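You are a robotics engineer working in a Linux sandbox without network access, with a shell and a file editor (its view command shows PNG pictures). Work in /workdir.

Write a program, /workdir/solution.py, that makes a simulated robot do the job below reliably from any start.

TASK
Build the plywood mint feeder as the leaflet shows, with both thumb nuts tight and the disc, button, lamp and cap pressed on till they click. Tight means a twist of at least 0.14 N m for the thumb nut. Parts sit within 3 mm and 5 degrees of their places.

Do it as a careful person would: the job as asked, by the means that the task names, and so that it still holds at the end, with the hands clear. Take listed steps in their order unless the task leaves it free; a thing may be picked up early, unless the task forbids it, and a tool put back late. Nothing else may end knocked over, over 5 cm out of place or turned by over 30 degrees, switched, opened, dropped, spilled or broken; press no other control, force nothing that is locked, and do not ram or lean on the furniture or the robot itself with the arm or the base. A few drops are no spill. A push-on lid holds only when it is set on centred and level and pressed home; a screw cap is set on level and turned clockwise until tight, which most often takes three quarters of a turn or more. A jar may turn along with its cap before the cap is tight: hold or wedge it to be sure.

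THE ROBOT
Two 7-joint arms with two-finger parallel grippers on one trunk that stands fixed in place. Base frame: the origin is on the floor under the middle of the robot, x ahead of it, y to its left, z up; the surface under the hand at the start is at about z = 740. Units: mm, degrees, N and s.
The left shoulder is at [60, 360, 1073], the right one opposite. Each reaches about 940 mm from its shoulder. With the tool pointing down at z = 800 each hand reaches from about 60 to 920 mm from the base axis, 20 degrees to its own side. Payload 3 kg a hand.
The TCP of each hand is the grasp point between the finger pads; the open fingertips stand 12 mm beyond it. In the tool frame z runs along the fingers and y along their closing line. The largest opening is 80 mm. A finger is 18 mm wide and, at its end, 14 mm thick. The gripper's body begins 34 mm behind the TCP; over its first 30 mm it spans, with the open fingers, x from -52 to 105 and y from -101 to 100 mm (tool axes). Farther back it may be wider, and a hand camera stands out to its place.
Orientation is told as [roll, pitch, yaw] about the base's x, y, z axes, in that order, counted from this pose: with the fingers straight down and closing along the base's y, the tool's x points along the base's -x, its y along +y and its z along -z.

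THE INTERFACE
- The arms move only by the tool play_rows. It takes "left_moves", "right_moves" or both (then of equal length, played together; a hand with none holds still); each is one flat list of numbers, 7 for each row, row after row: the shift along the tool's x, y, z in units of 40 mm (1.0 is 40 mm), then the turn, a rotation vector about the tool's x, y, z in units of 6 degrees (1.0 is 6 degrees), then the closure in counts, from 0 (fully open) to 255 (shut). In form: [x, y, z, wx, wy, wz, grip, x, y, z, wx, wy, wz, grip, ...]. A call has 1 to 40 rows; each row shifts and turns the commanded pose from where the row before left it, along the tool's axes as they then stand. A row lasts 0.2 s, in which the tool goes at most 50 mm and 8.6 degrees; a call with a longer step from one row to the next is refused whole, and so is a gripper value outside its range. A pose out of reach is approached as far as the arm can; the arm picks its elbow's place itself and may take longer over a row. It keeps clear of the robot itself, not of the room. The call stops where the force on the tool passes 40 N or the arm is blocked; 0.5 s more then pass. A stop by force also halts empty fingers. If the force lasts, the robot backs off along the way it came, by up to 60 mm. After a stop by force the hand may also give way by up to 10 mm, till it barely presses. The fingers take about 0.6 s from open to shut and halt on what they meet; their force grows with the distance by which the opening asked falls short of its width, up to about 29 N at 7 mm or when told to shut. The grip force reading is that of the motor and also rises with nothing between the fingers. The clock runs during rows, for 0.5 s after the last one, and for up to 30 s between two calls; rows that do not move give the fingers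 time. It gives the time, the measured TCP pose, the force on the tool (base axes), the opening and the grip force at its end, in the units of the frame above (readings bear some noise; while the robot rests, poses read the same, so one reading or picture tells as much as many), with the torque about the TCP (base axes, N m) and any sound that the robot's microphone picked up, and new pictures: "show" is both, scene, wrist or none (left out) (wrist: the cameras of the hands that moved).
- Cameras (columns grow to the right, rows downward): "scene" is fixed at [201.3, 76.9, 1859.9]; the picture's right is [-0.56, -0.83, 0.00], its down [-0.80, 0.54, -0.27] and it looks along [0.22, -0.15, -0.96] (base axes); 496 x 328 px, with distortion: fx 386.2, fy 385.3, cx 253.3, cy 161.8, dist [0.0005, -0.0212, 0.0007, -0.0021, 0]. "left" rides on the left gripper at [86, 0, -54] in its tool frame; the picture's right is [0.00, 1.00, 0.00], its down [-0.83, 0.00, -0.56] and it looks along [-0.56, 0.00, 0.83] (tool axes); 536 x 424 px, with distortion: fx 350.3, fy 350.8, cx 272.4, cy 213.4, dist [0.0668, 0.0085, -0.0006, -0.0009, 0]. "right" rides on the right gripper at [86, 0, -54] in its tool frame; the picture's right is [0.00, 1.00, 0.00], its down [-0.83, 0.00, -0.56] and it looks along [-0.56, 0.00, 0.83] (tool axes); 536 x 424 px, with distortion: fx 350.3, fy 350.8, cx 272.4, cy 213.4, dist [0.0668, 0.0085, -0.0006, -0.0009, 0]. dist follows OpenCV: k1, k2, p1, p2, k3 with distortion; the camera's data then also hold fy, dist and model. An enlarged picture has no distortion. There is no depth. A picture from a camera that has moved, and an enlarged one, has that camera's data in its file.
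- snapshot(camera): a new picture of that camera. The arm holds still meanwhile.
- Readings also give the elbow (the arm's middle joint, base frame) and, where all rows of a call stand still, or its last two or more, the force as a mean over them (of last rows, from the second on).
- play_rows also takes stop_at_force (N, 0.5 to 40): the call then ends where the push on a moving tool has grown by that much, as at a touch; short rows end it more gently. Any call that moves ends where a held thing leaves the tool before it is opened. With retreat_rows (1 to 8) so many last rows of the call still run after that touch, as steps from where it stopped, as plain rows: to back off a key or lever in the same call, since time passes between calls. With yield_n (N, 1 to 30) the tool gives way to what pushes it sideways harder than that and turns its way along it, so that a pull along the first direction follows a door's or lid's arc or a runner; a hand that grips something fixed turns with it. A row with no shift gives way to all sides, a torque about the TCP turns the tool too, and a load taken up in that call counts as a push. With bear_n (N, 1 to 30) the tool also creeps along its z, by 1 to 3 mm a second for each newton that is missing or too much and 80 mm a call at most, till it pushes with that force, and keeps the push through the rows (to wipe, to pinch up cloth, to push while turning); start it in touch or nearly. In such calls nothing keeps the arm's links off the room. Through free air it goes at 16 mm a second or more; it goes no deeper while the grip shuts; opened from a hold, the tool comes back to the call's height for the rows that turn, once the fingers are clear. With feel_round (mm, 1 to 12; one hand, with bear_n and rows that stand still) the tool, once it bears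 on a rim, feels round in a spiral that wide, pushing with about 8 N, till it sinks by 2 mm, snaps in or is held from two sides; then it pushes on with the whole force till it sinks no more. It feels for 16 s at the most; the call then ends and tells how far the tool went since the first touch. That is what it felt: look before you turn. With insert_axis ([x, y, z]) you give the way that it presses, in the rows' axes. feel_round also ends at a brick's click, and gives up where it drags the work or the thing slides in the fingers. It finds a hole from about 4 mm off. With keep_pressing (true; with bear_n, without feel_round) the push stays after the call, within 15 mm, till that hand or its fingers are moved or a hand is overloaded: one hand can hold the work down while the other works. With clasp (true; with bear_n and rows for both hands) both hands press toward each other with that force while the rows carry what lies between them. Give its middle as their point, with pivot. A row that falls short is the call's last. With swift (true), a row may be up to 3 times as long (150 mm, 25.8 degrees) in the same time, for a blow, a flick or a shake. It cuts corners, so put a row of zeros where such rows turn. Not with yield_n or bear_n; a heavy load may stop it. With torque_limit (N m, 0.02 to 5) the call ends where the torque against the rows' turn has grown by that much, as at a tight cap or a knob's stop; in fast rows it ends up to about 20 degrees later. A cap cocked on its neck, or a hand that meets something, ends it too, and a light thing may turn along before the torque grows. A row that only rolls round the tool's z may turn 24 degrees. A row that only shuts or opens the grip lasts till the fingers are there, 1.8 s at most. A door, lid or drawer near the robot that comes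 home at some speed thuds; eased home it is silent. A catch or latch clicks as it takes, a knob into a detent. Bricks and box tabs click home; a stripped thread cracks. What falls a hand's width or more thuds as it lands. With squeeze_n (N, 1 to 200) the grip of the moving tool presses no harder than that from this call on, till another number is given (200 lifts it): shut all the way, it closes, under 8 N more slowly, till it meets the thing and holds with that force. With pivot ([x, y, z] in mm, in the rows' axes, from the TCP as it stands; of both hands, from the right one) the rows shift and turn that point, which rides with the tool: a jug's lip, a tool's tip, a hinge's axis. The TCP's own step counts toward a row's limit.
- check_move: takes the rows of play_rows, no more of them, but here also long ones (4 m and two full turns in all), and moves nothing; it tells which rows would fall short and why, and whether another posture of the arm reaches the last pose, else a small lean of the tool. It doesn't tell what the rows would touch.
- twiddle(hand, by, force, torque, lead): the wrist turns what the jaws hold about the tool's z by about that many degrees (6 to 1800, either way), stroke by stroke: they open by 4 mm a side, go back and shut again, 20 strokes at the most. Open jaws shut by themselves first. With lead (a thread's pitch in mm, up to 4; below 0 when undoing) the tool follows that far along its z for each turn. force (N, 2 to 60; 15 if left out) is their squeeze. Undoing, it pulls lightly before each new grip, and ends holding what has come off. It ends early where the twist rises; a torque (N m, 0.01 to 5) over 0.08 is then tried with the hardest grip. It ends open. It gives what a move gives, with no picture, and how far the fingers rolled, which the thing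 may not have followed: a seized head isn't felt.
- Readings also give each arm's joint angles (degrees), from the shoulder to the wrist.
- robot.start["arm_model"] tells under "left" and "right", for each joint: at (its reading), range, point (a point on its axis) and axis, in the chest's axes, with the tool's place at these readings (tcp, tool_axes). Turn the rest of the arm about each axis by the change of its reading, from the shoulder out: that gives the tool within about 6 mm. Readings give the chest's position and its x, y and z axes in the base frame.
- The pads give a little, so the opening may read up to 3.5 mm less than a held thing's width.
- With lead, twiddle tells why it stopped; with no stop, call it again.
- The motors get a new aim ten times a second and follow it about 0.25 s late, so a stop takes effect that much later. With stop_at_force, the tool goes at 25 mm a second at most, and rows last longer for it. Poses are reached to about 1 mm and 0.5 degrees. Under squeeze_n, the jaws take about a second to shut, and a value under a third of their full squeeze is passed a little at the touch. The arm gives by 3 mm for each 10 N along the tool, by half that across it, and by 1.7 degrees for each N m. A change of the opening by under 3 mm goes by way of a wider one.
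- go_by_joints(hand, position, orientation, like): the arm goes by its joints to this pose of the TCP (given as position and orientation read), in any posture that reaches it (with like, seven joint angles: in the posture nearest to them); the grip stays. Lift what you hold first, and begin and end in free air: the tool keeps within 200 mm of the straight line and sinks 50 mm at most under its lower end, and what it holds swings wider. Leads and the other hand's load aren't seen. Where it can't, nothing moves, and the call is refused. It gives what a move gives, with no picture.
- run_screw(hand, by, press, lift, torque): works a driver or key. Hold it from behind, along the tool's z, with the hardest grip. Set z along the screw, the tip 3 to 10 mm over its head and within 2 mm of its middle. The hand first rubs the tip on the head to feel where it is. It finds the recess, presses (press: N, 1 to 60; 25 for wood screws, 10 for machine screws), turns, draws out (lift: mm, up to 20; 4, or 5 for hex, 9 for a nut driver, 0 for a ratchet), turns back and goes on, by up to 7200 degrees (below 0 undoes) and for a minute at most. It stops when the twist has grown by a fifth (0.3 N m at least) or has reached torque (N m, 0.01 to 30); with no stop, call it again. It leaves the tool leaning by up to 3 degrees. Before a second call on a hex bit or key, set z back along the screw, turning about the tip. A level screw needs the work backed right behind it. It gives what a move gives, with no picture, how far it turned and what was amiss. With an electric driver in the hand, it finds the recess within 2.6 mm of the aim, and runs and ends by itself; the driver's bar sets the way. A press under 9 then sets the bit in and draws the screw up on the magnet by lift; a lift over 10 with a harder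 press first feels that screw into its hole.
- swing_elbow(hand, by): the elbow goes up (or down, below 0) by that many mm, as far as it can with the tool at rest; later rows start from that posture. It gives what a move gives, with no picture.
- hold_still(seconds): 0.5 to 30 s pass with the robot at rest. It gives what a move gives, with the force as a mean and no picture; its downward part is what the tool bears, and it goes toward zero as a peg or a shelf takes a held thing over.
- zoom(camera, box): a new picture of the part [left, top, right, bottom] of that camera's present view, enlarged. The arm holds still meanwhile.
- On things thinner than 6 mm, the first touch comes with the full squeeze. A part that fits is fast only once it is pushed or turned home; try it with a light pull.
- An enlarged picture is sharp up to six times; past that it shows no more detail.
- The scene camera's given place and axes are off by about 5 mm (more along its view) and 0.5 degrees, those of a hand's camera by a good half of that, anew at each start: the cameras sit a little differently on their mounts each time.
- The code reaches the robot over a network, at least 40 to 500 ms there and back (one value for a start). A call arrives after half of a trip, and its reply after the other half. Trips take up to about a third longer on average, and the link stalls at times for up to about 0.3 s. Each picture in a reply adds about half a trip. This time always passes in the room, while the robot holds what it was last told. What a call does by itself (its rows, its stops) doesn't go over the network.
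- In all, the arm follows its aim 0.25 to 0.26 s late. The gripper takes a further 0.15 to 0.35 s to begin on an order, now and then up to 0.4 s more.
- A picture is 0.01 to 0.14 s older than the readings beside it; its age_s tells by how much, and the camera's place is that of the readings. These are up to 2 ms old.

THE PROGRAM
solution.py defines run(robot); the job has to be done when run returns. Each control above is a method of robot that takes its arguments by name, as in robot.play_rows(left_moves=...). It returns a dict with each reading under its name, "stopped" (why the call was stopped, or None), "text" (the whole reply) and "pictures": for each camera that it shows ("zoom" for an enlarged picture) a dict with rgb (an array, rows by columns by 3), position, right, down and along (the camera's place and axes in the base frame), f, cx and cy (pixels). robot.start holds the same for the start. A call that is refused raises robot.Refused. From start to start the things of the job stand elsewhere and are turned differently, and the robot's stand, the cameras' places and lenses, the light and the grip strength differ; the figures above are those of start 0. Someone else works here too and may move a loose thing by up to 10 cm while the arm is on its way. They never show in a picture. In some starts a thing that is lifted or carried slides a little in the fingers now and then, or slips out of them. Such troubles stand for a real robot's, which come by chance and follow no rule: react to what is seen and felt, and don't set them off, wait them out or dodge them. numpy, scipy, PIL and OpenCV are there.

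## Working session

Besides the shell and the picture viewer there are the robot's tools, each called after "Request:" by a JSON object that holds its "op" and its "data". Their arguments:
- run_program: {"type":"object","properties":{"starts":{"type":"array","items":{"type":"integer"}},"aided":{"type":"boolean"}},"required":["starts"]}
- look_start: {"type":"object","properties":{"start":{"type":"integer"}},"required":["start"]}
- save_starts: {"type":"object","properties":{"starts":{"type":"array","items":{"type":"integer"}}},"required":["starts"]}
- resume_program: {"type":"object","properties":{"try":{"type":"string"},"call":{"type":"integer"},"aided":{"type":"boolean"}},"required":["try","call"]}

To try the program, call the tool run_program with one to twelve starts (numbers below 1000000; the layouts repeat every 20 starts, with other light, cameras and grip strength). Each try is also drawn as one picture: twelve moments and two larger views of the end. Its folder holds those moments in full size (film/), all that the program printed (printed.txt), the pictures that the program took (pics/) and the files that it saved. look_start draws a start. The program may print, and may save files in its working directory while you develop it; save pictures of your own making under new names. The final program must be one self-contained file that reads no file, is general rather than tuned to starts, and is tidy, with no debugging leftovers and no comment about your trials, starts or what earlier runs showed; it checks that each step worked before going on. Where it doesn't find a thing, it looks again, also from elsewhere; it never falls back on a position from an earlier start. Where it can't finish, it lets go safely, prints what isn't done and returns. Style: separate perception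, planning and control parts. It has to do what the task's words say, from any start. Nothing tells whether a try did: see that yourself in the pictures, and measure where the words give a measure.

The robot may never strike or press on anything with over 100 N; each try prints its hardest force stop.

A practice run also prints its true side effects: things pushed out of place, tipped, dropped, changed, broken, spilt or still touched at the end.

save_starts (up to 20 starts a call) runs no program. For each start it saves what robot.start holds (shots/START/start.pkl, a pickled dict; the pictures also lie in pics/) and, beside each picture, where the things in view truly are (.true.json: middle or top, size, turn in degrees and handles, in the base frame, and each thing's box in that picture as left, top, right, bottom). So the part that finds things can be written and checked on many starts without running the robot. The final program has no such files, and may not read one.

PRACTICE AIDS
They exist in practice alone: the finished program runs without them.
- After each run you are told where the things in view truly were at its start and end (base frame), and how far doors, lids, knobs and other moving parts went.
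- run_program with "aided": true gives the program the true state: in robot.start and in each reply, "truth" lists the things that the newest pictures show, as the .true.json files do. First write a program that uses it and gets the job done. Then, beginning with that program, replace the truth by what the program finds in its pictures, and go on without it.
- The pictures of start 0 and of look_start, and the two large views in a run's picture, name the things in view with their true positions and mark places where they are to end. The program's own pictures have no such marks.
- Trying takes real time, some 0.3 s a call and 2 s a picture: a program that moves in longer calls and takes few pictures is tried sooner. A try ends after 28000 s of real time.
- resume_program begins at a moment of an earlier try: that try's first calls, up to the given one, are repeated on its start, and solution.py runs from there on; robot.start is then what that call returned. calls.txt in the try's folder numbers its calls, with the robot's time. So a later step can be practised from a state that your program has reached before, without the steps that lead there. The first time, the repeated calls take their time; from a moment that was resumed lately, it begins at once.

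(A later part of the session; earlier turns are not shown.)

Request:
{"op": "run_program", "data": {"starts": [133,134,135,136,138,139,140,141,142,143,144,145]}}

```text
start 133: the program ran to its end; ended at 978 s after 489 calls; force stops 0; side effects: none; picture: runs/032_start133/film.png
truly, at the start (base frame, mm): feeder base middle [529.0, -88.0, 751.0], turned -89.0 degrees; side wall middle [420.0, 125.0, 790.0], turned -90.0 degrees; cross brace middle [388.0, 255.0, 758.0], turned -90.0 degrees; side wall middle [420.0, 75.0, 790.0], turned -90.0 degrees; cross brace middle [432.0, 255.0, 758.0], turned -90.0 degrees; servo plate middle [510.0, 255.0, 759.0], turned -90.0 degrees; controller board middle [535.0, 109.0, 756.0], turned -94.0 degrees; block battery middle [579.0, 231.0, 749.0], turned 6.0 degrees; catch dish middle [665.0, -40.0, 750.0], turned -16.0 degrees; hopper bridge middle [382.0, -90.0, 759.0], turned 0.0 degrees; feeder deck middle [435.0, -340.0, 785.0], turned -90.0 degrees; servo middle [684.0, -323.0, 766.0], turned 173.0 degrees; spacer middle [802.0, -405.0, 752.0], turned 137.0 degrees; spacer middle [547.0, -520.0, 752.0], turned 103.0 degrees; hopper tube middle [357.0, 25.0, 782.0], turned 36.0 degrees; start button middle [716.0, -386.0, 756.0], turned 69.0 degrees
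truly, at the end (base frame, mm): feeder base middle [529.0, -88.0, 751.0], turned -89.0 degrees; side wall middle [528.0, -37.0, 791.0], turned 91.0 degrees; side wall middle [529.0, -137.0, 791.0], turned -89.0 degrees; hopper bridge middle [529.0, -114.0, 866.0], turned 91.0 degrees; feeder deck middle [529.0, -88.0, 855.0], turned -89.0 degrees; hopper tube middle [529.0, -114.0, 887.0], turned 59.0 degrees; start button middle [508.0, -161.0, 836.0], turned 53.0 degrees; pilot lamp middle [552.0, -160.0, 836.0], turned 61.0 degrees; thumb nut middle [472.0, -114.0, 876.0], turned -8.0 degrees; thumb nut middle [586.0, -113.0, 876.0], turned 50.0 degrees; pocket disc middle [529.0, -77.0, 848.0], turned -89.0 degrees; hopper cap middle [529.0, -114.0, 928.0], turned 118.0 degrees
Taking up the spacer again: the spacer has left the right hand.
Taking up the nut again: the nut has left the right hand.
The feeder is built.
calls 489 clock 978 real 1720 cpu 73

start 134: the program ran to its end; ended at 1031 s after 483 calls; force stops 0; side effects: none; picture: runs/032_start134/film.png
truly, at the start (base frame, mm): feeder base middle [654.0, 56.0, 751.0], turned -148.0 degrees; side wall middle [520.0, 275.0, 790.0], turned -90.0 degrees; cross brace middle [488.0, 405.0, 758.0], turned -90.0 degrees; side wall middle [520.0, 225.0, 790.0], turned -90.0 degrees; cross brace middle [532.0, 405.0, 758.0], turned -90.0 degrees; servo plate middle [610.0, 405.0, 759.0], turned -90.0 degrees; controller board middle [640.0, 251.0, 756.0], turned -90.0 degrees; block battery middle [673.0, 493.0, 749.0], turned 118.0 degrees; catch dish middle [834.0, 383.0, 750.0], turned -143.0 degrees; hopper bridge middle [482.0, 60.0, 759.0], turned 0.0 degrees;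 feeder deck middle [535.0, -190.0, 785.0], turned -90.0 degrees; servo middle [541.0, -332.0, 766.0], turned -176.0 degrees; spacer middle [498.0, -41.0, 752.0], turned 129.0 degrees; spacer middle [590.0, -310.0, 752.0], turned 88.0 degrees; hopper tube middle [680.0, 352.0, 782.0], turned -176.0 degrees; start button middle [651.0, -390.0, 756.0], turned -135.0 degrees
truly, at the end (base frame, mm): feeder base middle [654.0, 56.0, 751.0], turned -148.0 degrees; side wall middle [612.0, 30.0, 791.0], turned 32.0 degrees; hopper bridge middle [631.0, 43.0, 866.0], turned -148.0 degrees; feeder deck middle [654.0, 56.0, 855.0], turned -148.0 degrees; hopper tube middle [632.0, 43.0, 887.0], turned -79.0 degrees; start button middle [580.0, 36.0, 836.0], turned 163.0 degrees; pilot lamp middle [604.0, -1.0, 836.0], turned -58.0 degrees; thumb nut middle [662.0, -6.0, 876.0], turned 24.0 degrees; thumb nut middle [602.0, 91.0, 876.0], turned 149.0 degrees; pocket disc middle [662.0, 61.0, 848.0], turned -148.0 degrees; hopper cap middle [632.0, 43.0, 928.0], turned 79.0 degrees
The feeder is built.
calls 483 clock 1031 real 1807 cpu 81

start 135: the program ran to its end; ended at 1005 s after 506 calls; force stops 0; side effects: none; picture: runs/032_start135/film.png
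truly, at the start (base frame, mm): feeder base middle [475.0, 64.0, 751.0], turned -91.0 degrees; side wall middle [370.0, 275.0, 790.0], turned -90.0 degrees; cross brace middle [338.0, 405.0, 758.0], turned -90.0 degrees; side wall middle [370.0, 225.0, 790.0], turned -90.0 degrees; cross brace middle [382.0, 405.0, 758.0], turned -90.0 degrees; servo plate middle [460.0, 405.0, 759.0], turned -90.0 degrees; controller board middle [490.0, 251.0, 756.0], turned -90.0 degrees; block battery middle [592.0, 443.0, 749.0], turned -120.0 degrees; catch dish middle [564.0, 362.0, 750.0], turned 180.0 degrees; hopper bridge middle [332.0, 60.0, 759.0], turned 0.0 degrees; feeder deck middle [385.0, -190.0, 785.0], turned -90.0 degrees; servo middle [624.0, -58.0, 766.0], turned 91.0 degrees; spacer middle [291.0, -33.0, 752.0], turned -160.0 degrees; spacer middle [580.0, -37.0, 752.0], turned 102.0 degrees; hopper tube middle [349.0, -60.0, 782.0], turned 171.0 degrees; start button middle [533.0, -273.0, 761.0], turned -80.0 degrees
truly, at the end (base frame, mm): feeder base middle [475.0, 64.0, 751.0], turned -91.0 degrees; side wall middle [477.0, 114.0, 791.0], turned -91.0 degrees; side wall middle [474.0, 14.0, 791.0], turned -91.0 degrees; catch dish middle [439.0, 74.0, 757.0], turned 154.0 degrees; hopper bridge middle [475.0, 37.0, 866.0], turned 88.0 degrees; feeder deck middle [476.0, 64.0, 855.0], turned -92.0 degrees; hopper tube middle [476.0, 37.0, 887.0], turned -161.0 degrees; start button middle [452.0, -9.0, 836.0], turned -52.0 degrees; pilot lamp middle [496.0, -10.0, 836.0], turned -102.0 degrees; thumb nut middle [418.0, 39.0, 876.0], turned 48.0 degrees; thumb nut middle [532.0, 36.0, 876.0], turned -88.0 degrees; pocket disc middle [476.0, 74.0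, 848.0], turned -90.0 degrees; hopper cap middle [476.0, 37.0, 928.0], turned -83.0 degrees
Taking up the dish again: the fingers do not close on the dish as they should.
Taking up the dish again: the dish does not lie as it was first seen.
The feeder is built.
calls 506 clock 1005 real 1883 cpu 70

start 136: the program ran to its end; ended at 967 s after 496 calls; force stops 0; side effects: none; picture: runs/032_start136/film.png
truly, at the start (base frame, mm): feeder base middle [506.0, -103.0, 751.0], turned 84.0 degrees; side wall middle [420.0, 125.0, 790.0], turned -90.0 degrees; cross brace middle [388.0, 255.0, 758.0], turned -90.0 degrees; side wall middle [420.0, 75.0, 790.0], turned -90.0 degrees; cross brace middle [432.0, 255.0, 758.0], turned -90.0 degrees; servo plate middle [510.0, 255.0, 759.0], turned -90.0 degrees; controller board middle [667.0, 229.0, 746.0], turned 122.0 degrees; block battery middle [546.0, 374.0, 749.0], turned 95.0 degrees; catch dish middle [672.0, -37.0, 750.0], turned 66.0 degrees; hopper bridge middle [382.0, -90.0, 759.0], turned 0.0 degrees; feeder deck middle [435.0, -340.0, 785.0], turned -90.0 degrees; servo middle [380.0, -203.0, 766.0], turned 104.0 degrees; spacer middle [679.0, -257.0, 752.0], turned 135.0 degrees; spacer middle [656.0, -367.0, 752.0], turned -91.0 degrees; hopper tube middle [665.0, -130.0, 782.0], turned -132.0 degrees; start button middle [682.0, -219.0, 756.0], turned 55.0 degrees
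truly, at the end (base frame, mm): feeder base middle [503.0, -104.0, 751.0], turned 84.0 degrees; side wall middle [497.0, -154.0, 791.0], turned -96.0 degrees; cross brace middle [556.0, -110.0, 817.0], turned -96.0 degrees; side wall middle [509.0, -54.0, 791.0], turned 84.0 degrees; cross brace middle [449.0, -98.0, 817.0], turned -96.0 degrees; servo plate middle [503.0, -104.0, 817.0], turned -96.0 degrees; controller board middle [469.0, -101.0, 763.0], turned 84.0 degrees; block battery middle [495.0, -181.0, 756.0], turned 84.0 degrees; catch dish middle [538.0, -118.0, 757.0], turned 37.0 degrees; hopper bridge middle [506.0, -77.0, 866.0], turned 83.0 degrees; feeder deck middle [503.0, -104.0, 855.0], turned 84.0 degrees; servo middle [503.0, -104.0, 819.0], turned 83.0 degrees; spacer middle [562.0, -84.0, 850.0], turned -121.0 degrees; spacer middle [449.0, -71.0, 850.0], turned -103.0 degrees; hopper tube middle [505.0, -77.0, 887.0], turned -158.0 degrees; start button middle [533.0, -33.0, 836.0], turned -42.0 degrees
The feeder is built.
calls 496 clock 967 real 1824 cpu 67

start 138: the program ran to its end; ended at 782 s after 336 calls; force stops 0; side effects: none; picture: runs/032_start138/film.png
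truly, at the start (base frame, mm): feeder base middle [461.0, -53.0, 751.0], turned -87.0 degrees; side wall middle [370.0, 175.0, 790.0], turned -90.0 degrees; cross brace middle [338.0, 305.0, 758.0], turned -90.0 degrees; side wall middle [370.0, 125.0, 790.0], turned -90.0 degrees; cross brace middle [382.0, 305.0, 758.0], turned -90.0 degrees; servo plate middle [460.0, 305.0, 759.0], turned -90.0 degrees; controller board middle [559.0, 314.0, 746.0], turned 133.0 degrees; block battery middle [474.0, 213.0, 749.0], turned -82.0 degrees; catch dish middle [622.0, -36.0, 750.0], turned -107.0 degrees; hopper bridge middle [332.0, -40.0, 759.0], turned 0.0 degrees; feeder deck middle [385.0, -290.0, 785.0], turned -90.0 degrees; servo middle [629.0, -240.0, 766.0], turned 25.0 degrees; spacer middle [599.0, -156.0, 752.0], turned -2.0 degrees; spacer middle [513.0, -301.0, 752.0], turned 136.0 degrees; hopper tube middle [497.0, 103.0, 782.0], turned -91.0 degrees; start button middle [614.0, -396.0, 756.0], turned 111.0 degrees
truly, at the end (base frame, mm): feeder base middle [452.0, -55.0, 751.0], turned -85.0 degrees; side wall middle [448.0, -5.0, 791.0], turned 94.0 degrees; cross brace middle [397.0, -59.0, 817.0], turned -86.0 degrees; side wall middle [455.0, -105.0, 791.0], turned -86.0 degrees; servo plate middle [451.0, -55.0, 817.0], turned -86.0 degrees; controller board middle [486.0, -51.0, 763.0], turned -85.0 degrees; catch dish middle [416.0, -47.0, 757.0], turned 86.0 degrees; hopper bridge middle [332.0, -40.0, 759.0], turned 0.0 degrees; feeder deck middle [451.0, -55.0, 855.0], turned -86.0 degrees; servo middle [451.0, -56.0, 819.0], turned -86.0 degrees; spacer middle [599.0, -156.0, 752.0], turned -2.0 degrees; hopper tube middle [497.0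, 103.0, 782.0], turned -91.0 degrees; start button middle [435.0, -129.0, 836.0], turned -140.0 degrees; pilot lamp middle [533.0, -251.0, 757.0], turned 76.0 degrees; thumb nut middle [575.0, -445.0, 747.0], turned 92.0 degrees; thumb nut middle [417.0, -487.0, 747.0], turned 131.0 degrees
Taking up the dish again: the dish has left the left hand.
Taking up the board again: the board has left the left hand.
Taking up the wall again: the wall does not go home.
Stopped: no grip brings the lamp to its place.  Not done: lamp, disc, spacer, spacer, bridge, nut, nut, tube, cap.
calls 336 clock 782 real 1164 cpu 94

start 139: the program ran to its end; ended at 454 s after 211 calls; force stops 0; side effects: none; picture: runs/032_start139/film.png
truly, at the start (base frame, mm): feeder base middle [531.0, 20.0, 751.0], turned -94.0 degrees; side wall middle [420.0, 225.0, 790.0], turned -90.0 degrees; side wall middle [420.0, 175.0, 790.0], turned -90.0 degrees; cross brace middle [432.0, 355.0, 758.0], turned -90.0 degrees; servo plate middle [510.0, 355.0, 759.0], turned -90.0 degrees; controller board middle [540.0, 201.0, 756.0], turned -90.0 degrees; block battery middle [672.0, 416.0, 749.0], turned -125.0 degrees; catch dish middle [667.0, 107.0, 750.0], turned -89.0 degrees; hopper bridge middle [382.0, 10.0, 759.0], turned 0.0 degrees; feeder deck middle [435.0, -240.0, 785.0], turned -90.0 degrees; servo middle [733.0, -262.0, 766.0], turned 154.0 degrees; spacer middle [663.0, -182.0, 752.0], turned 64.0 degrees; spacer middle [490.0, -118.0, 752.0], turned -173.0 degrees; hopper tube middle [597.0, -133.0, 782.0], turned 140.0 degrees; start button middle [675.0, -135.0, 756.0], turned -94.0 degrees; pilot lamp middle [646.0, -272.0, 756.0], turned -42.0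 degrees
truly, at the end (base frame, mm): feeder base middle [529.0, 20.0, 751.0], turned -94.0 degrees; side wall middle [526.0, -30.0, 791.0], turned 86.0 degrees; cross brace middle [476.0, 23.0, 817.0], turned -94.0 degrees; side wall middle [533.0, 69.0, 791.0], turned -94.0 degrees; cross brace middle [583.0, 16.0, 817.0], turned -94.0 degrees; servo plate middle [530.0, 20.0, 817.0], turned -94.0 degrees; controller board middle [564.0, 18.0, 763.0], turned -94.0 degrees; block battery middle [535.0, 97.0, 756.0], turned -94.0 degrees; catch dish middle [495.0, 32.0, 757.0], turned -39.0 degrees; hopper bridge middle [382.0, 10.0, 759.0], turned 0.0 degrees; feeder deck middle [435.0, -240.0, 785.0], turned -90.0 degrees; servo middle [649.0, -9.0, 750.0], turned -55.0 degrees; spacer middle [663.0, -182.0, 752.0], turned 64.0 degrees; spacer middle [490.0, -118.0, 752.0], turned -173.0 degrees; hopper tube middle [597.0, -133.0, 782.0], turned 140.0 degrees; start button middle [675.0, -135.0, 756.0], turned -94.0 degrees
Taking up the servo again: the servo has left the right hand.
Stopped: no grip brings the servo to its place.  Not done: servo, deck, button, lamp, disc, spacer, spacer, bridge, nut, nut, tube, cap.
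calls 211 clock 454 real 692 cpu 63

start 140: the program ran to its end; ended at 961 s after 471 calls; force stops 0; side effects: none; picture: runs/032_start140/film.png
truly, at the start (base frame, mm): feeder base middle [480.0, -39.0, 751.0], turned -94.0 degrees; side wall middle [370.0, 175.0, 790.0], turned -90.0 degrees; cross brace middle [338.0, 305.0, 758.0], turned -90.0 degrees; side wall middle [370.0, 125.0, 790.0], turned -90.0 degrees; cross brace middle [382.0, 305.0, 758.0], turned -90.0 degrees; servo plate middle [460.0, 305.0, 759.0], turned -90.0 degrees; controller board middle [489.0, 150.0, 756.0], turned -101.0 degrees; block battery middle [524.0, 308.0, 749.0], turned 94.0 degrees; catch dish middle [624.0, -6.0, 750.0], turned -93.0 degrees; hopper bridge middle [332.0, -40.0, 759.0], turned 0.0 degrees; feeder deck middle [385.0, -290.0, 785.0], turned -90.0 degrees; servo middle [455.0, -452.0, 766.0], turned -151.0 degrees; spacer middle [649.0, -255.0, 752.0], turned 100.0 degrees; hopper tube middle [628.0, -367.0, 782.0], turned 48.0 degrees; start button middle [632.0, -434.0, 756.0], turned -32.0 degrees; pilot lamp middle [281.0, -176.0, 756.0], turned 117.0 degrees
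truly, at the end (base frame, mm): feeder base middle [480.0, -39.0, 751.0], turned -94.0 degrees; side wall middle [476.0, -89.0, 791.0], turned 86.0 degrees; side wall middle [483.0, 11.0, 791.0], turned -94.0 degrees; catch dish middle [445.0, -26.0, 757.0], turned -98.0 degrees; hopper bridge middle [478.0, -65.0, 866.0], turned -94.0 degrees; feeder deck middle [479.0, -39.0, 855.0], turned -94.0 degrees; hopper tube middle [478.0, -64.0, 887.0], turned -85.0 degrees; start button middle [452.0, -110.0, 836.0], turned 56.0 degrees; pilot lamp middle [496.0, -113.0, 836.0], turned 33.0 degrees; thumb nut middle [534.0, -69.0, 876.0], turned 20.0 degrees; thumb nut middle [421.0, -61.0, 876.0], turned 80.0 degrees; pocket disc middle [481.0, -29.0, 848.0], turned -95.0 degrees; hopper cap middle [478.0, -64.0, 928.0], turned 44.0 degrees
Taking up the cap again: the cap does not lie as it was first seen.
Taking up the cap again: the cap does not lie as it was first seen.
The feeder is built.
calls 471 clock 961 real 1775 cpu 68

start 141: the program ran to its end; ended at 1105 s after 487 calls; force stops 0; side effects: none; picture: runs/032_start141/film.png
truly, at the start (base frame, mm): feeder base middle [520.0, 10.0, 751.0], turned -90.0 degrees; side wall middle [420.0, 225.0, 790.0], turned -90.0 degrees; cross brace middle [388.0, 355.0, 758.0], turned -90.0 degrees; side wall middle [420.0, 175.0, 790.0], turned -90.0 degrees; cross brace middle [432.0, 355.0, 758.0], turned -90.0 degrees; servo plate middle [510.0, 355.0, 759.0], turned -90.0 degrees; controller board middle [537.0, 205.0, 756.0], turned -92.0 degrees; block battery middle [641.0, 352.0, 749.0], turned -59.0 degrees; catch dish middle [658.0, 61.0, 750.0], turned -171.0 degrees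; hopper bridge middle [382.0, 10.0, 759.0], turned 0.0 degrees; feeder deck middle [435.0, -240.0, 785.0], turned -90.0 degrees; servo middle [563.0, -413.0, 750.0], turned 28.0 degrees; hopper tube middle [677.0, -113.0, 782.0], turned -51.0 degrees; start button middle [370.0, -111.0, 769.0], turned -49.0 degrees; pilot lamp middle [662.0, -28.0, 756.0], turned -89.0 degrees; thumb nut middle [677.0, -243.0, 747.0], turned 69.0 degrees
truly, at the end (base frame, mm): feeder base middle [520.0, 10.0, 751.0], turned -90.0 degrees; side wall middle [521.0, -40.0, 791.0], turned -90.0 degrees; side wall middle [521.0, 60.0, 791.0], turned -90.0 degrees; hopper bridge middle [521.0, -16.0, 866.0], turned -90.0 degrees; feeder deck middle [521.0, 10.0, 855.0], turned -90.0 degrees; hopper tube middle [521.0, -17.0, 887.0], turned -157.0 degrees; start button middle [499.0, -63.0, 836.0], turned 52.0 degrees; pilot lamp middle [543.0, -63.0, 836.0], turned 172.0 degrees; thumb nut middle [578.0, -16.0, 876.0], turned -117.0 degrees; thumb nut middle [464.0, -16.0, 876.0], turned 155.0 degrees; pocket disc middle [520.0, 19.0, 848.0], turned -90.0 degrees; hopper cap middle [521.0, -17.0, 928.0], turned 141.0 degrees
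Taking up the board again: the board has left the left hand.
The feeder is built.
calls 487 clock 1105 real 1889 cpu 76

start 142: the program ran to its end; ended at 1104 s after 547 calls; force stops 0; side effects: none; picture: runs/032_start142/film.png
truly, at the start (base frame, mm): feeder base middle [631.0, -45.0, 751.0], turned -91.0 degrees; side wall middle [520.0, 175.0, 790.0], turned -90.0 degrees; cross brace middle [488.0, 305.0, 758.0], turned -90.0 degrees; side wall middle [520.0, 125.0, 790.0], turned -90.0 degrees; cross brace middle [532.0, 305.0, 758.0], turned -90.0 degrees; servo plate middle [610.0, 305.0, 759.0], turned -90.0 degrees; controller board middle [819.0, 275.0, 746.0], turned -138.0 degrees; block battery middle [686.0, 246.0, 749.0], turned -64.0 degrees; catch dish middle [774.0, -48.0, 750.0], turned -115.0 degrees; hopper bridge middle [482.0, -40.0, 759.0], turned 0.0 degrees; feeder deck middle [535.0, -290.0, 785.0], turned -90.0 degrees; servo middle [653.0, -521.0, 766.0], turned -5.0 degrees; spacer middle [631.0, -462.0, 752.0], turned 94.0 degrees; spacer middle [763.0, -474.0, 752.0], turned 122.0 degrees; hopper tube middle [841.0, -261.0, 782.0], turned 178.0 degrees; start button middle [801.0, -321.0, 756.0], turned -179.0 degrees
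truly, at the end (base frame, mm): feeder base middle [631.0, -45.0, 751.0], turned -91.0 degrees; side wall middle [630.0, -95.0, 791.0], turned -91.0 degrees; side wall middle [632.0, 5.0, 791.0], turned -91.0 degrees; catch dish middle [596.0, -35.0, 757.0], turned -23.0 degrees; hopper bridge middle [631.0, -71.0, 866.0], turned 89.0 degrees; feeder deck middle [631.0, -45.0, 855.0], turned -91.0 degrees; hopper tube middle [631.0, -71.0, 887.0], turned 142.0 degrees; start button middle [608.0, -118.0, 836.0], turned -178.0 degrees; pilot lamp middle [652.0, -118.0, 836.0], turned 150.0 degrees; thumb nut middle [574.0, -70.0, 876.0], turned -127.0 degrees; thumb nut middle [688.0, -72.0, 876.0], turned 172.0 degrees; pocket disc middle [631.0, -36.0, 848.0], turned -91.0 degrees; hopper cap middle [631.0, -71.0, 928.0], turned 166.0 degrees
Taking up the bridge again: the bridge has left the right hand.
Taking up the bridge again: the bridge does not go home.
The feeder is built.
calls 547 clock 1104 real 2215 cpu 79

start 143: the program ran to its end; ended at 1102 s after 486 calls; force stops 0; side effects: none; picture: runs/032_start143/film.png
truly, at the start (base frame, mm): feeder base middle [511.0, -73.0, 751.0], turned -92.0 degrees; side wall middle [420.0, 125.0, 790.0], turned -90.0 degrees; cross brace middle [388.0, 255.0, 758.0], turned -90.0 degrees; side wall middle [420.0, 75.0, 790.0], turned -90.0 degrees; cross brace middle [432.0, 255.0, 758.0], turned -90.0 degrees; servo plate middle [510.0, 255.0, 759.0], turned -90.0 degrees; controller board middle [556.0, 119.0, 756.0], turned 89.0 degrees; block battery middle [600.0, 333.0, 749.0], turned 80.0 degrees; catch dish middle [678.0, 222.0, 750.0], turned 107.0 degrees; hopper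 bridge middle [382.0, -90.0, 759.0], turned 0.0 degrees; feeder deck middle [435.0, -340.0, 785.0], turned -90.0 degrees; servo middle [731.0, -332.0, 766.0], turned -139.0 degrees; spacer middle [353.0, -480.0, 752.0], turned 124.0 degrees; spacer middle [654.0, -213.0, 752.0], turned -46.0 degrees; hopper tube middle [662.0, -69.0, 782.0], turned -141.0 degrees; start button middle [540.0, -512.0, 756.0], turned 126.0 degrees
truly, at the end (base frame, mm): feeder base middle [511.0, -73.0, 751.0], turned -92.0 degrees; side wall middle [512.0, -23.0, 791.0], turned -92.0 degrees; side wall middle [509.0, -123.0, 791.0], turned -92.0 degrees; hopper bridge middle [510.0, -99.0, 866.0], turned -92.0 degrees; feeder deck middle [511.0, -73.0, 855.0], turned -92.0 degrees; hopper tube middle [509.0, -99.0, 887.0], turned -19.0 degrees; start button middle [486.0, -145.0, 836.0], turned 102.0 degrees; pilot lamp middle [530.0, -146.0, 836.0], turned 152.0 degrees; thumb nut middle [567.0, -101.0, 876.0], turned 76.0 degrees; thumb nut middle [453.0, -97.0, 876.0], turned 121.0 degrees; pocket disc middle [511.0, -63.0, 848.0], turned -91.0 degrees; hopper cap middle [509.0, -99.0, 928.0], turned -141.0 degrees
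Taking up the battery again: the battery has left the left hand.
Taking up the cap again: the cap does not lie as it was first seen.
The feeder is built.
calls 486 clock 1102 real 1951 cpu 72

start 144: the program ran to its end; ended at 106 s after 28 calls; force stops 0; side effects: none; picture: runs/032_start144/film.png
truly, at the start (base frame, mm): feeder base middle [420.0, -40.0, 751.0], turned -90.0 degrees; side wall middle [320.0, 175.0, 790.0], turned -90.0 degrees; side wall middle [320.0, 125.0, 790.0], turned -90.0 degrees; cross brace middle [332.0, 305.0, 758.0], turned -90.0 degrees; servo plate middle [410.0, 305.0, 759.0], turned -90.0 degrees; controller board middle [441.0, 147.0, 756.0], turned -93.0 degrees; block battery middle [562.0, 33.0, 749.0], turned -162.0 degrees; catch dish middle [276.0, -159.0, 750.0], turned 4.0 degrees; hopper bridge middle [282.0, -40.0, 759.0], turned 0.0 degrees; feeder deck middle [335.0, -290.0, 785.0], turned -90.0 degrees; servo middle [358.0, -473.0, 766.0], turned 21.0 degrees; spacer middle [476.0, -371.0, 757.0], turned 163.0 degrees; spacer middle [435.0, -452.0, 752.0], turned 45.0 degrees; hopper tube middle [541.0, -33.0, 782.0], turned 158.0 degrees; start button middle [563.0, -259.0, 756.0], turned 97.0 degrees; pilot lamp middle [508.0, -178.0, 756.0], turned 170.0 degrees
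truly, at the end (base frame, mm): feeder base middle [420.0, -40.0, 751.0], turned -90.0 degrees; side wall middle [320.0, 175.0, 790.0], turned -90.0 degrees; cross brace middle [288.0, 305.0, 758.0], turned -90.0 degrees; side wall middle [320.0, 125.0, 790.0], turned -90.0 degrees; cross brace middle [332.0, 305.0, 758.0], turned -90.0 degrees; servo plate middle [410.0, 305.0, 759.0], turned -90.0 degrees; controller board middle [441.0, 147.0, 756.0], turned -93.0 degrees; block battery middle [562.0, 33.0, 749.0], turned -162.0 degrees; catch dish middle [276.0, -159.0, 750.0], turned 4.0 degrees; hopper bridge middle [282.0, -40.0, 759.0], turned 0.0 degrees; feeder deck middle [335.0, -290.0, 785.0], turned -90.0 degrees; servo middle [358.0, -473.0, 766.0], turned 21.0 degrees; spacer middle [476.0, -371.0, 757.0], turned 163.0 degrees; spacer middle [435.0, -452.0, 752.0], turned 45.0 degrees; hopper tube middle [541.0, -33.0, 782.0], turned 158.0 degrees; start button middle [563.0, -259.0, 756.0], turned 97.0 degrees
Stopped: the right arm does not reach its goal.  Not done: dish, battery, board, wall, wall, brace, brace, plate, servo, deck, button, lamp, disc, spacer, spacer, bridge, nut, nut, tube, cap.
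calls 28 clock 106 real 209 cpu 28

start 145: the program ran to its end; ended at 1017 s after 503 calls; force stops 0; side effects: none; picture: runs/032_start145/film.png
truly, at the start (base frame, mm): feeder base middle [463.0, 76.0, 751.0], turned -90.0 degrees; side wall middle [370.0, 275.0, 790.0], turned -90.0 degrees; cross brace middle [338.0, 405.0, 758.0], turned -90.0 degrees; side wall middle [370.0, 225.0, 790.0], turned -90.0 degrees; cross brace middle [382.0, 405.0, 758.0], turned -90.0 degrees; servo plate middle [460.0, 405.0, 759.0], turned -90.0 degrees; controller board middle [492.0, 252.0, 756.0], turned -90.0 degrees; block battery middle [567.0, 389.0, 749.0], turned -128.0 degrees; catch dish middle [685.0, 373.0, 750.0], turned 81.0 degrees; hopper bridge middle [332.0, 60.0, 759.0], turned 0.0 degrees; feeder deck middle [385.0, -190.0, 785.0], turned -90.0 degrees; servo middle [721.0, -346.0, 766.0], turned -133.0 degrees; spacer middle [686.0, -210.0, 752.0], turned -43.0 degrees; spacer middle [583.0, -210.0, 752.0], turned -119.0 degrees; hopper tube middle [593.0, 71.0, 782.0], turned -75.0 degrees; start button middle [402.0, -70.0, 756.0], turned -77.0 degrees
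truly, at the end (base frame, mm): feeder base middle [462.0, 76.0, 751.0], turned -90.0 degrees; side wall middle [463.0, 126.0, 791.0], turned 90.0 degrees; cross brace middle [409.0, 76.0, 817.0], turned 90.0 degrees; side wall middle [462.0, 26.0, 791.0], turned -90.0 degrees; controller board middle [496.0, 77.0, 763.0], turned -90.0 degrees; block battery middle [463.0, 153.0, 756.0], turned -90.0 degrees; catch dish middle [427.0, 86.0, 757.0], turned 73.0 degrees; hopper bridge middle [462.0, 50.0, 866.0], turned 90.0 degrees; feeder deck middle [462.0, 76.0, 855.0], turned -90.0 degrees; spacer middle [519.0, 49.0, 850.0], turned -97.0 degrees; hopper tube middle [462.0, 50.0, 887.0], turned 139.0 degrees; start button middle [440.0, 3.0, 836.0], turned -51.0 degrees; pilot lamp middle [484.0, 3.0, 836.0], turned -48.0 degrees; thumb nut middle [405.0, 50.0, 876.0], turned -178.0 degrees; thumb nut middle [519.0, 50.0, 876.0], turned 160.0 degrees; pocket disc middle [462.0, 86.0, 848.0], turned -89.0 degrees
Taking up the lamp again: the lamp does not lie as it was first seen.
Taking up the cap again: the cap has left the right hand.
The feeder is built.
calls 503 clock 1017 real 1842 cpu 81
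```

```bash
cd /workdir && ls && ls src && wc -l src/* && cat runs/032_start144/printed.txt | tail -20 && tail -60 runs/032_start144/log.txt | cut -c1-260
```

```text
__pycache__
bak
cal.pkl
colours.pkl
core.py
core0.py
dbg.py
dev.py
drops.py
e1.py
e10.py
e2.py
e3.py
e4.py
e5.py
e6.py
e7.py
e8.py
e9.py
ed.py
exp0.py
ins.py
lg.py
lib0.py
lq.py
meas.py
mk.py
mont.py
ms.py
o1.txt
o2.txt
p1.txt
p2.txt
pics
rg.py
runs
sh.py
shots
sl.py
solution.py
src
start0
stop1.py
stress.py
sv.py
t1.py
t10.py
t11.py
t12.py
t13.py
t14.py
t15.py
t16.py
t17.py
t18.py
t19.py
t2.py
t20.py
t21.py
t22.py
t23.py
t24.py
t25.py
t26.py
t27.py
t28.py
t29.py
t3.py
t30.py
t31.py
t32.py
t33.py
t34.py
t35.py
t36.py
t37.py
t38.py
t39.py
t4.py
t40.py
t41.py
t42.py
t43.py
t44.py
t45.py
t46.py
t47.py
t48.py
t49.py
t5.py
t50.py
t51.py
t52.py
t53.py
t54.py
t55.py
t56.py
t57.py
t58.py
t59.py
t6.py
t60.py
t61.py
t62.py
t63.py
t64.py
t65.py
t66.py
t67.py
t7.py
t8.py
t9.py
trip.py
v
vw.py
a_geometry.py
b_models.py
c_perception.py
d_search.py
e_scene.py
f_planning.py
g_control.py
h_task.py
   194 src/a_geometry.py
   274 src/b_models.py
   254 src/c_perception.py
   402 src/d_search.py
   241 src/e_scene.py
   595 src/f_planning.py
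   316 src/g_control.py
   400 src/h_task.py
  2676 total
Stopped: the right arm does not reach its goal.  Not done: dish, battery, board, wall, wall, brace, brace, plate, servo, deck, button, lamp, disc, spacer, spacer, bridge, nut, nut, tube, cap.
calls 28 clock 106 real 209 cpu 28
> get_bearings()
  #1 3s   L12 [ 661.9   89.8 1070.1] F[-0.1  0.  -0.1] M[0.03 0.04 0.01] w80.1 j7 21 R12 [ 662.4 -469.9 1069.6] F[ 0.7 -0.2  0.3] M[-0.01  0.    0.  ] w79.8 j7 -9 {'show': 'wrist'}   
  #2 6s   L9 [ 662.5  280.6 1069.9] F[-0.2  0.1 -0.1] M[ 0.01 -0.01  0.01] w80.1 j7 5 R9 [ 662.  -280.2 1070.4] F[0.8 1.1 0.6] M[0.01 0.03 0.  ] w79.8 j7 8 {'show': 'wrist'}   
  #3 9s   L9 [ 660.9  470.6 1070.4] F[ 0.5 -0.3  0.1] M[-0.01  0.01  0.  ] w80.1 j7 -12 R9 [ 662.9  -89.2 1069.8] F[-0.4 -0.2 -1. ] M[-0.01  0.01 -0.02] w79.8 j7 24 {'show': 'wrist'}   
  #4 13s   L12 [ 411.9  468.4 1056.1] F[ 1.4 -0.4  0.4] M[-0.02  0.02  0.  ] w80.1 j7 -10 R12 [ 410.4  -91.5 1056.6] F[-0.9 -0.3  0.1] M[0.01 0.   0.02] w79.8 j7 26 {'show': 'wrist'}   
  #5 16s   L9 [ 411.1  280.9 1057.7] F[0.  0.8 0.5] M[ 0.03 -0.01  0.  ] w80.1 j7 8 R9 [ 410.5 -280.7 1056.9] F[-0.3  1.1  1.3] M[ 0.02  0.   -0.01] w79.8 j7 8 {'show': 'wrist'}   
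  #6 19s   L9 [ 410.7   89.5 1058. ] F[-0.6 -0.1  0.5] M[ 0.03  0.04 -0.01] w80.1 j7 26 R9 [ 410.3 -468.8 1057.7] F[-0.4  0.1 -0.5] M[ 0.   -0.03  0.01] w79.8 j7 -10 {'show': 'wrist'}   
    = find(leaflet, [12], [], Table) -> Finding leaflet(645.3 -6.0 740.4 y3.4 t0.0) match 0.59 cpu1.5
    = find(base, [12], [1], Table) -> Finding base(421.9 -39.7 740.0 y-89.8 t0.0) match 0.44 cpu2.0
    = find(deck, [12], [2], Table) -> Finding deck(336.1 -288.9 762.0 y-89.7 t0.0) match 0.42 cpu2.6
  = sketch([12]) -> None 
      leaflet(645.3 -6.0 740.4 y3.4 t0.0) 
      base(421.9 -39.7 740.0 y-89.8 t0.0) 
      deck(336.1 -288.9 762.0 y-89.7 t0.0) 
      deck riser(336.1 -288.9 740.0 y-89.7 t0.0) 
 missing ['holder', 'wall', 'disc', 'bridge', 'plate', 'brace', 'board', 'dish', 'cap', 'servo', 'tube', 'battery', 'nut', 'button', 'lamp', 'spacer'] cpu7.3
  #7 30s   R8 [ 341.1 -640.5 1049.9] F[-0.6 -0.6 -1. ] M[ 0.    0.01 -0.01] w79.8 j7 -33    
  #8 33s   L10 [412.8 -46.9 960.8] F[-0.4 -1.6  0. ] M[-0.02  0.01  0.01] w80.1 j7 69    
  #10 38s   L18 [408.2 -16.1 881.7] F[ 0.  -0.7  0.4] M[-0.03  0.01 -0.02] w80.1 j7 -7    
  #12 42s   L14 [458.9  -9.3 956.5] F[ 0.   0.3 -0.6] M[ 0.   -0.01  0.02] w80.1 j7 -82    
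  #14 46s   L12 [413.5 -36.5 884.5] F[0.1 0.1 0.2] M[0.   0.01 0.01] w80.1 j7 -109    
  #16 54s   L31 [ 339.5  640.5 1050.4] F[ 0.3 -0.2 -0.2] M[-0.01  0.04  0.  ] w80.1 j7 -39    
  #17 59s   R20 [413.2 -32.4 962.6] F[-0.1  1.   0.2] M[-0.04  0.   -0.01] w79.8 j7 60    
  #19 64s   R18 [409.2 -62.9 882. ] F[ 0.5 -1.1  0.3] M[ 0.02 -0.04 -0.02] w79.8 j7 -14    
  #21 68s   R14 [458.5 -70.8 955.8] F[0.1 0.4 0.5] M[ 0.   -0.02  0.01] w79.8 j7 -91    
  #23 72s   R10 [412.9 -40.1 883.8] F[-0.6 -0.2  0.9] M[-0.02  0.   -0.02] w79.8 j7 -93    
  = calibrate([13], [4]) -> None [array([-0.64,  1.4 , -0.39, -0.15,  0.08,  0.15]), array([-0.84, -1.59,  6.42,  0.12, -0.17, -0.06])] cpu2.1
    = find(base, [14], [1], Table) -> Finding base(420.1 -40.0 740.0 y-90.0 t0.0) match 0.82 cpu2.8
    = find(deck, [14], [2], Table) -> Finding deck(335.2 -290.0 762.0 y-90.0 t0.0) match 0.82 cpu2.1
    = find(holder, [14], [4], Table) -> Finding holder(484.7 -266.0 740.0 y0.1 t0.0) match 0.76 cpu1.2
    = find(wall, [14], [5], Table) -> Finding wall(320.1 124.3 743.0 y-89.9 t0.0) match 0.79 cpu1.3
    = find(wall, [14], [6], Table) -> Finding wall(320.1 174.3 743.0 y90.1 t0.0) match 0.77 cpu1.3
    = find(disc, [14], [8], Table) -> Finding disc(553.0 163.5 740.0 y-76.8 t0.0) match 0.91 cpu2.6
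    = find(bridge, [14], [9], Table) -> Finding bridge(282.3 -40.3 756.0 y180.0 t0.0) match 0.72 cpu0.9
    = find(plate, [14], [11], Table) -> Finding plate(409.9 304.3 756.0 y90.0 t0.0) match 0.95 cpu0.7
    = find(brace, [14], [13], Table) -> Finding brace(332.2 304.5 743.0 y90.0 t0.0) match 0.74 cpu0.6
    = find(brace, [14], [14], Table) -> Finding brace(288.3 304.5 743.0 y90.0 t0.0) match 0.49 cpu0.5
    > closer([288.31 304.51 758.  ])
      #25 96s   R14 [285.5 296.9 900.3] F[ 0.  -0.1  0.1] M[-0.01  0.03  0.07] w79.8 j7 -70    right hand out of reach, approached as far as the arm can: row 13 (row 13: the arm would meet the other arm; short by 8.0 mm and 0.0 degrees)
      #26 97s   R1 [285.9 296.8 900.6] F[0.  0.2 1. ] M[ 0.    0.   -0.01] w79.8 j7 -70    right hand out of reach, approached as far as the arm can: row 1 (row 1: the arm would meet the other arm; short by 8.0 mm and 0.0 degrees)
    ! closer Setback the right arm does not reach its goal
  ! take_stock Setback the right arm does not reach its goal
! get_bearings Setback the right arm does not reach its goal
> withdraw()
  > let_go(left)
  > let_go(right)
  #27 105s   R36 [ 334.9 -640.9 1049.4] F[0.4 0.7 0.3] M[ 0.03 -0.02  0.03] w79.8 j7 -59    
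  #28 106s   R1 [ 340.9 -640.  1049.2] F[-0.3  0.1  0.6] M[-0.01  0.03  0.03] w79.8 j7 -59    
```

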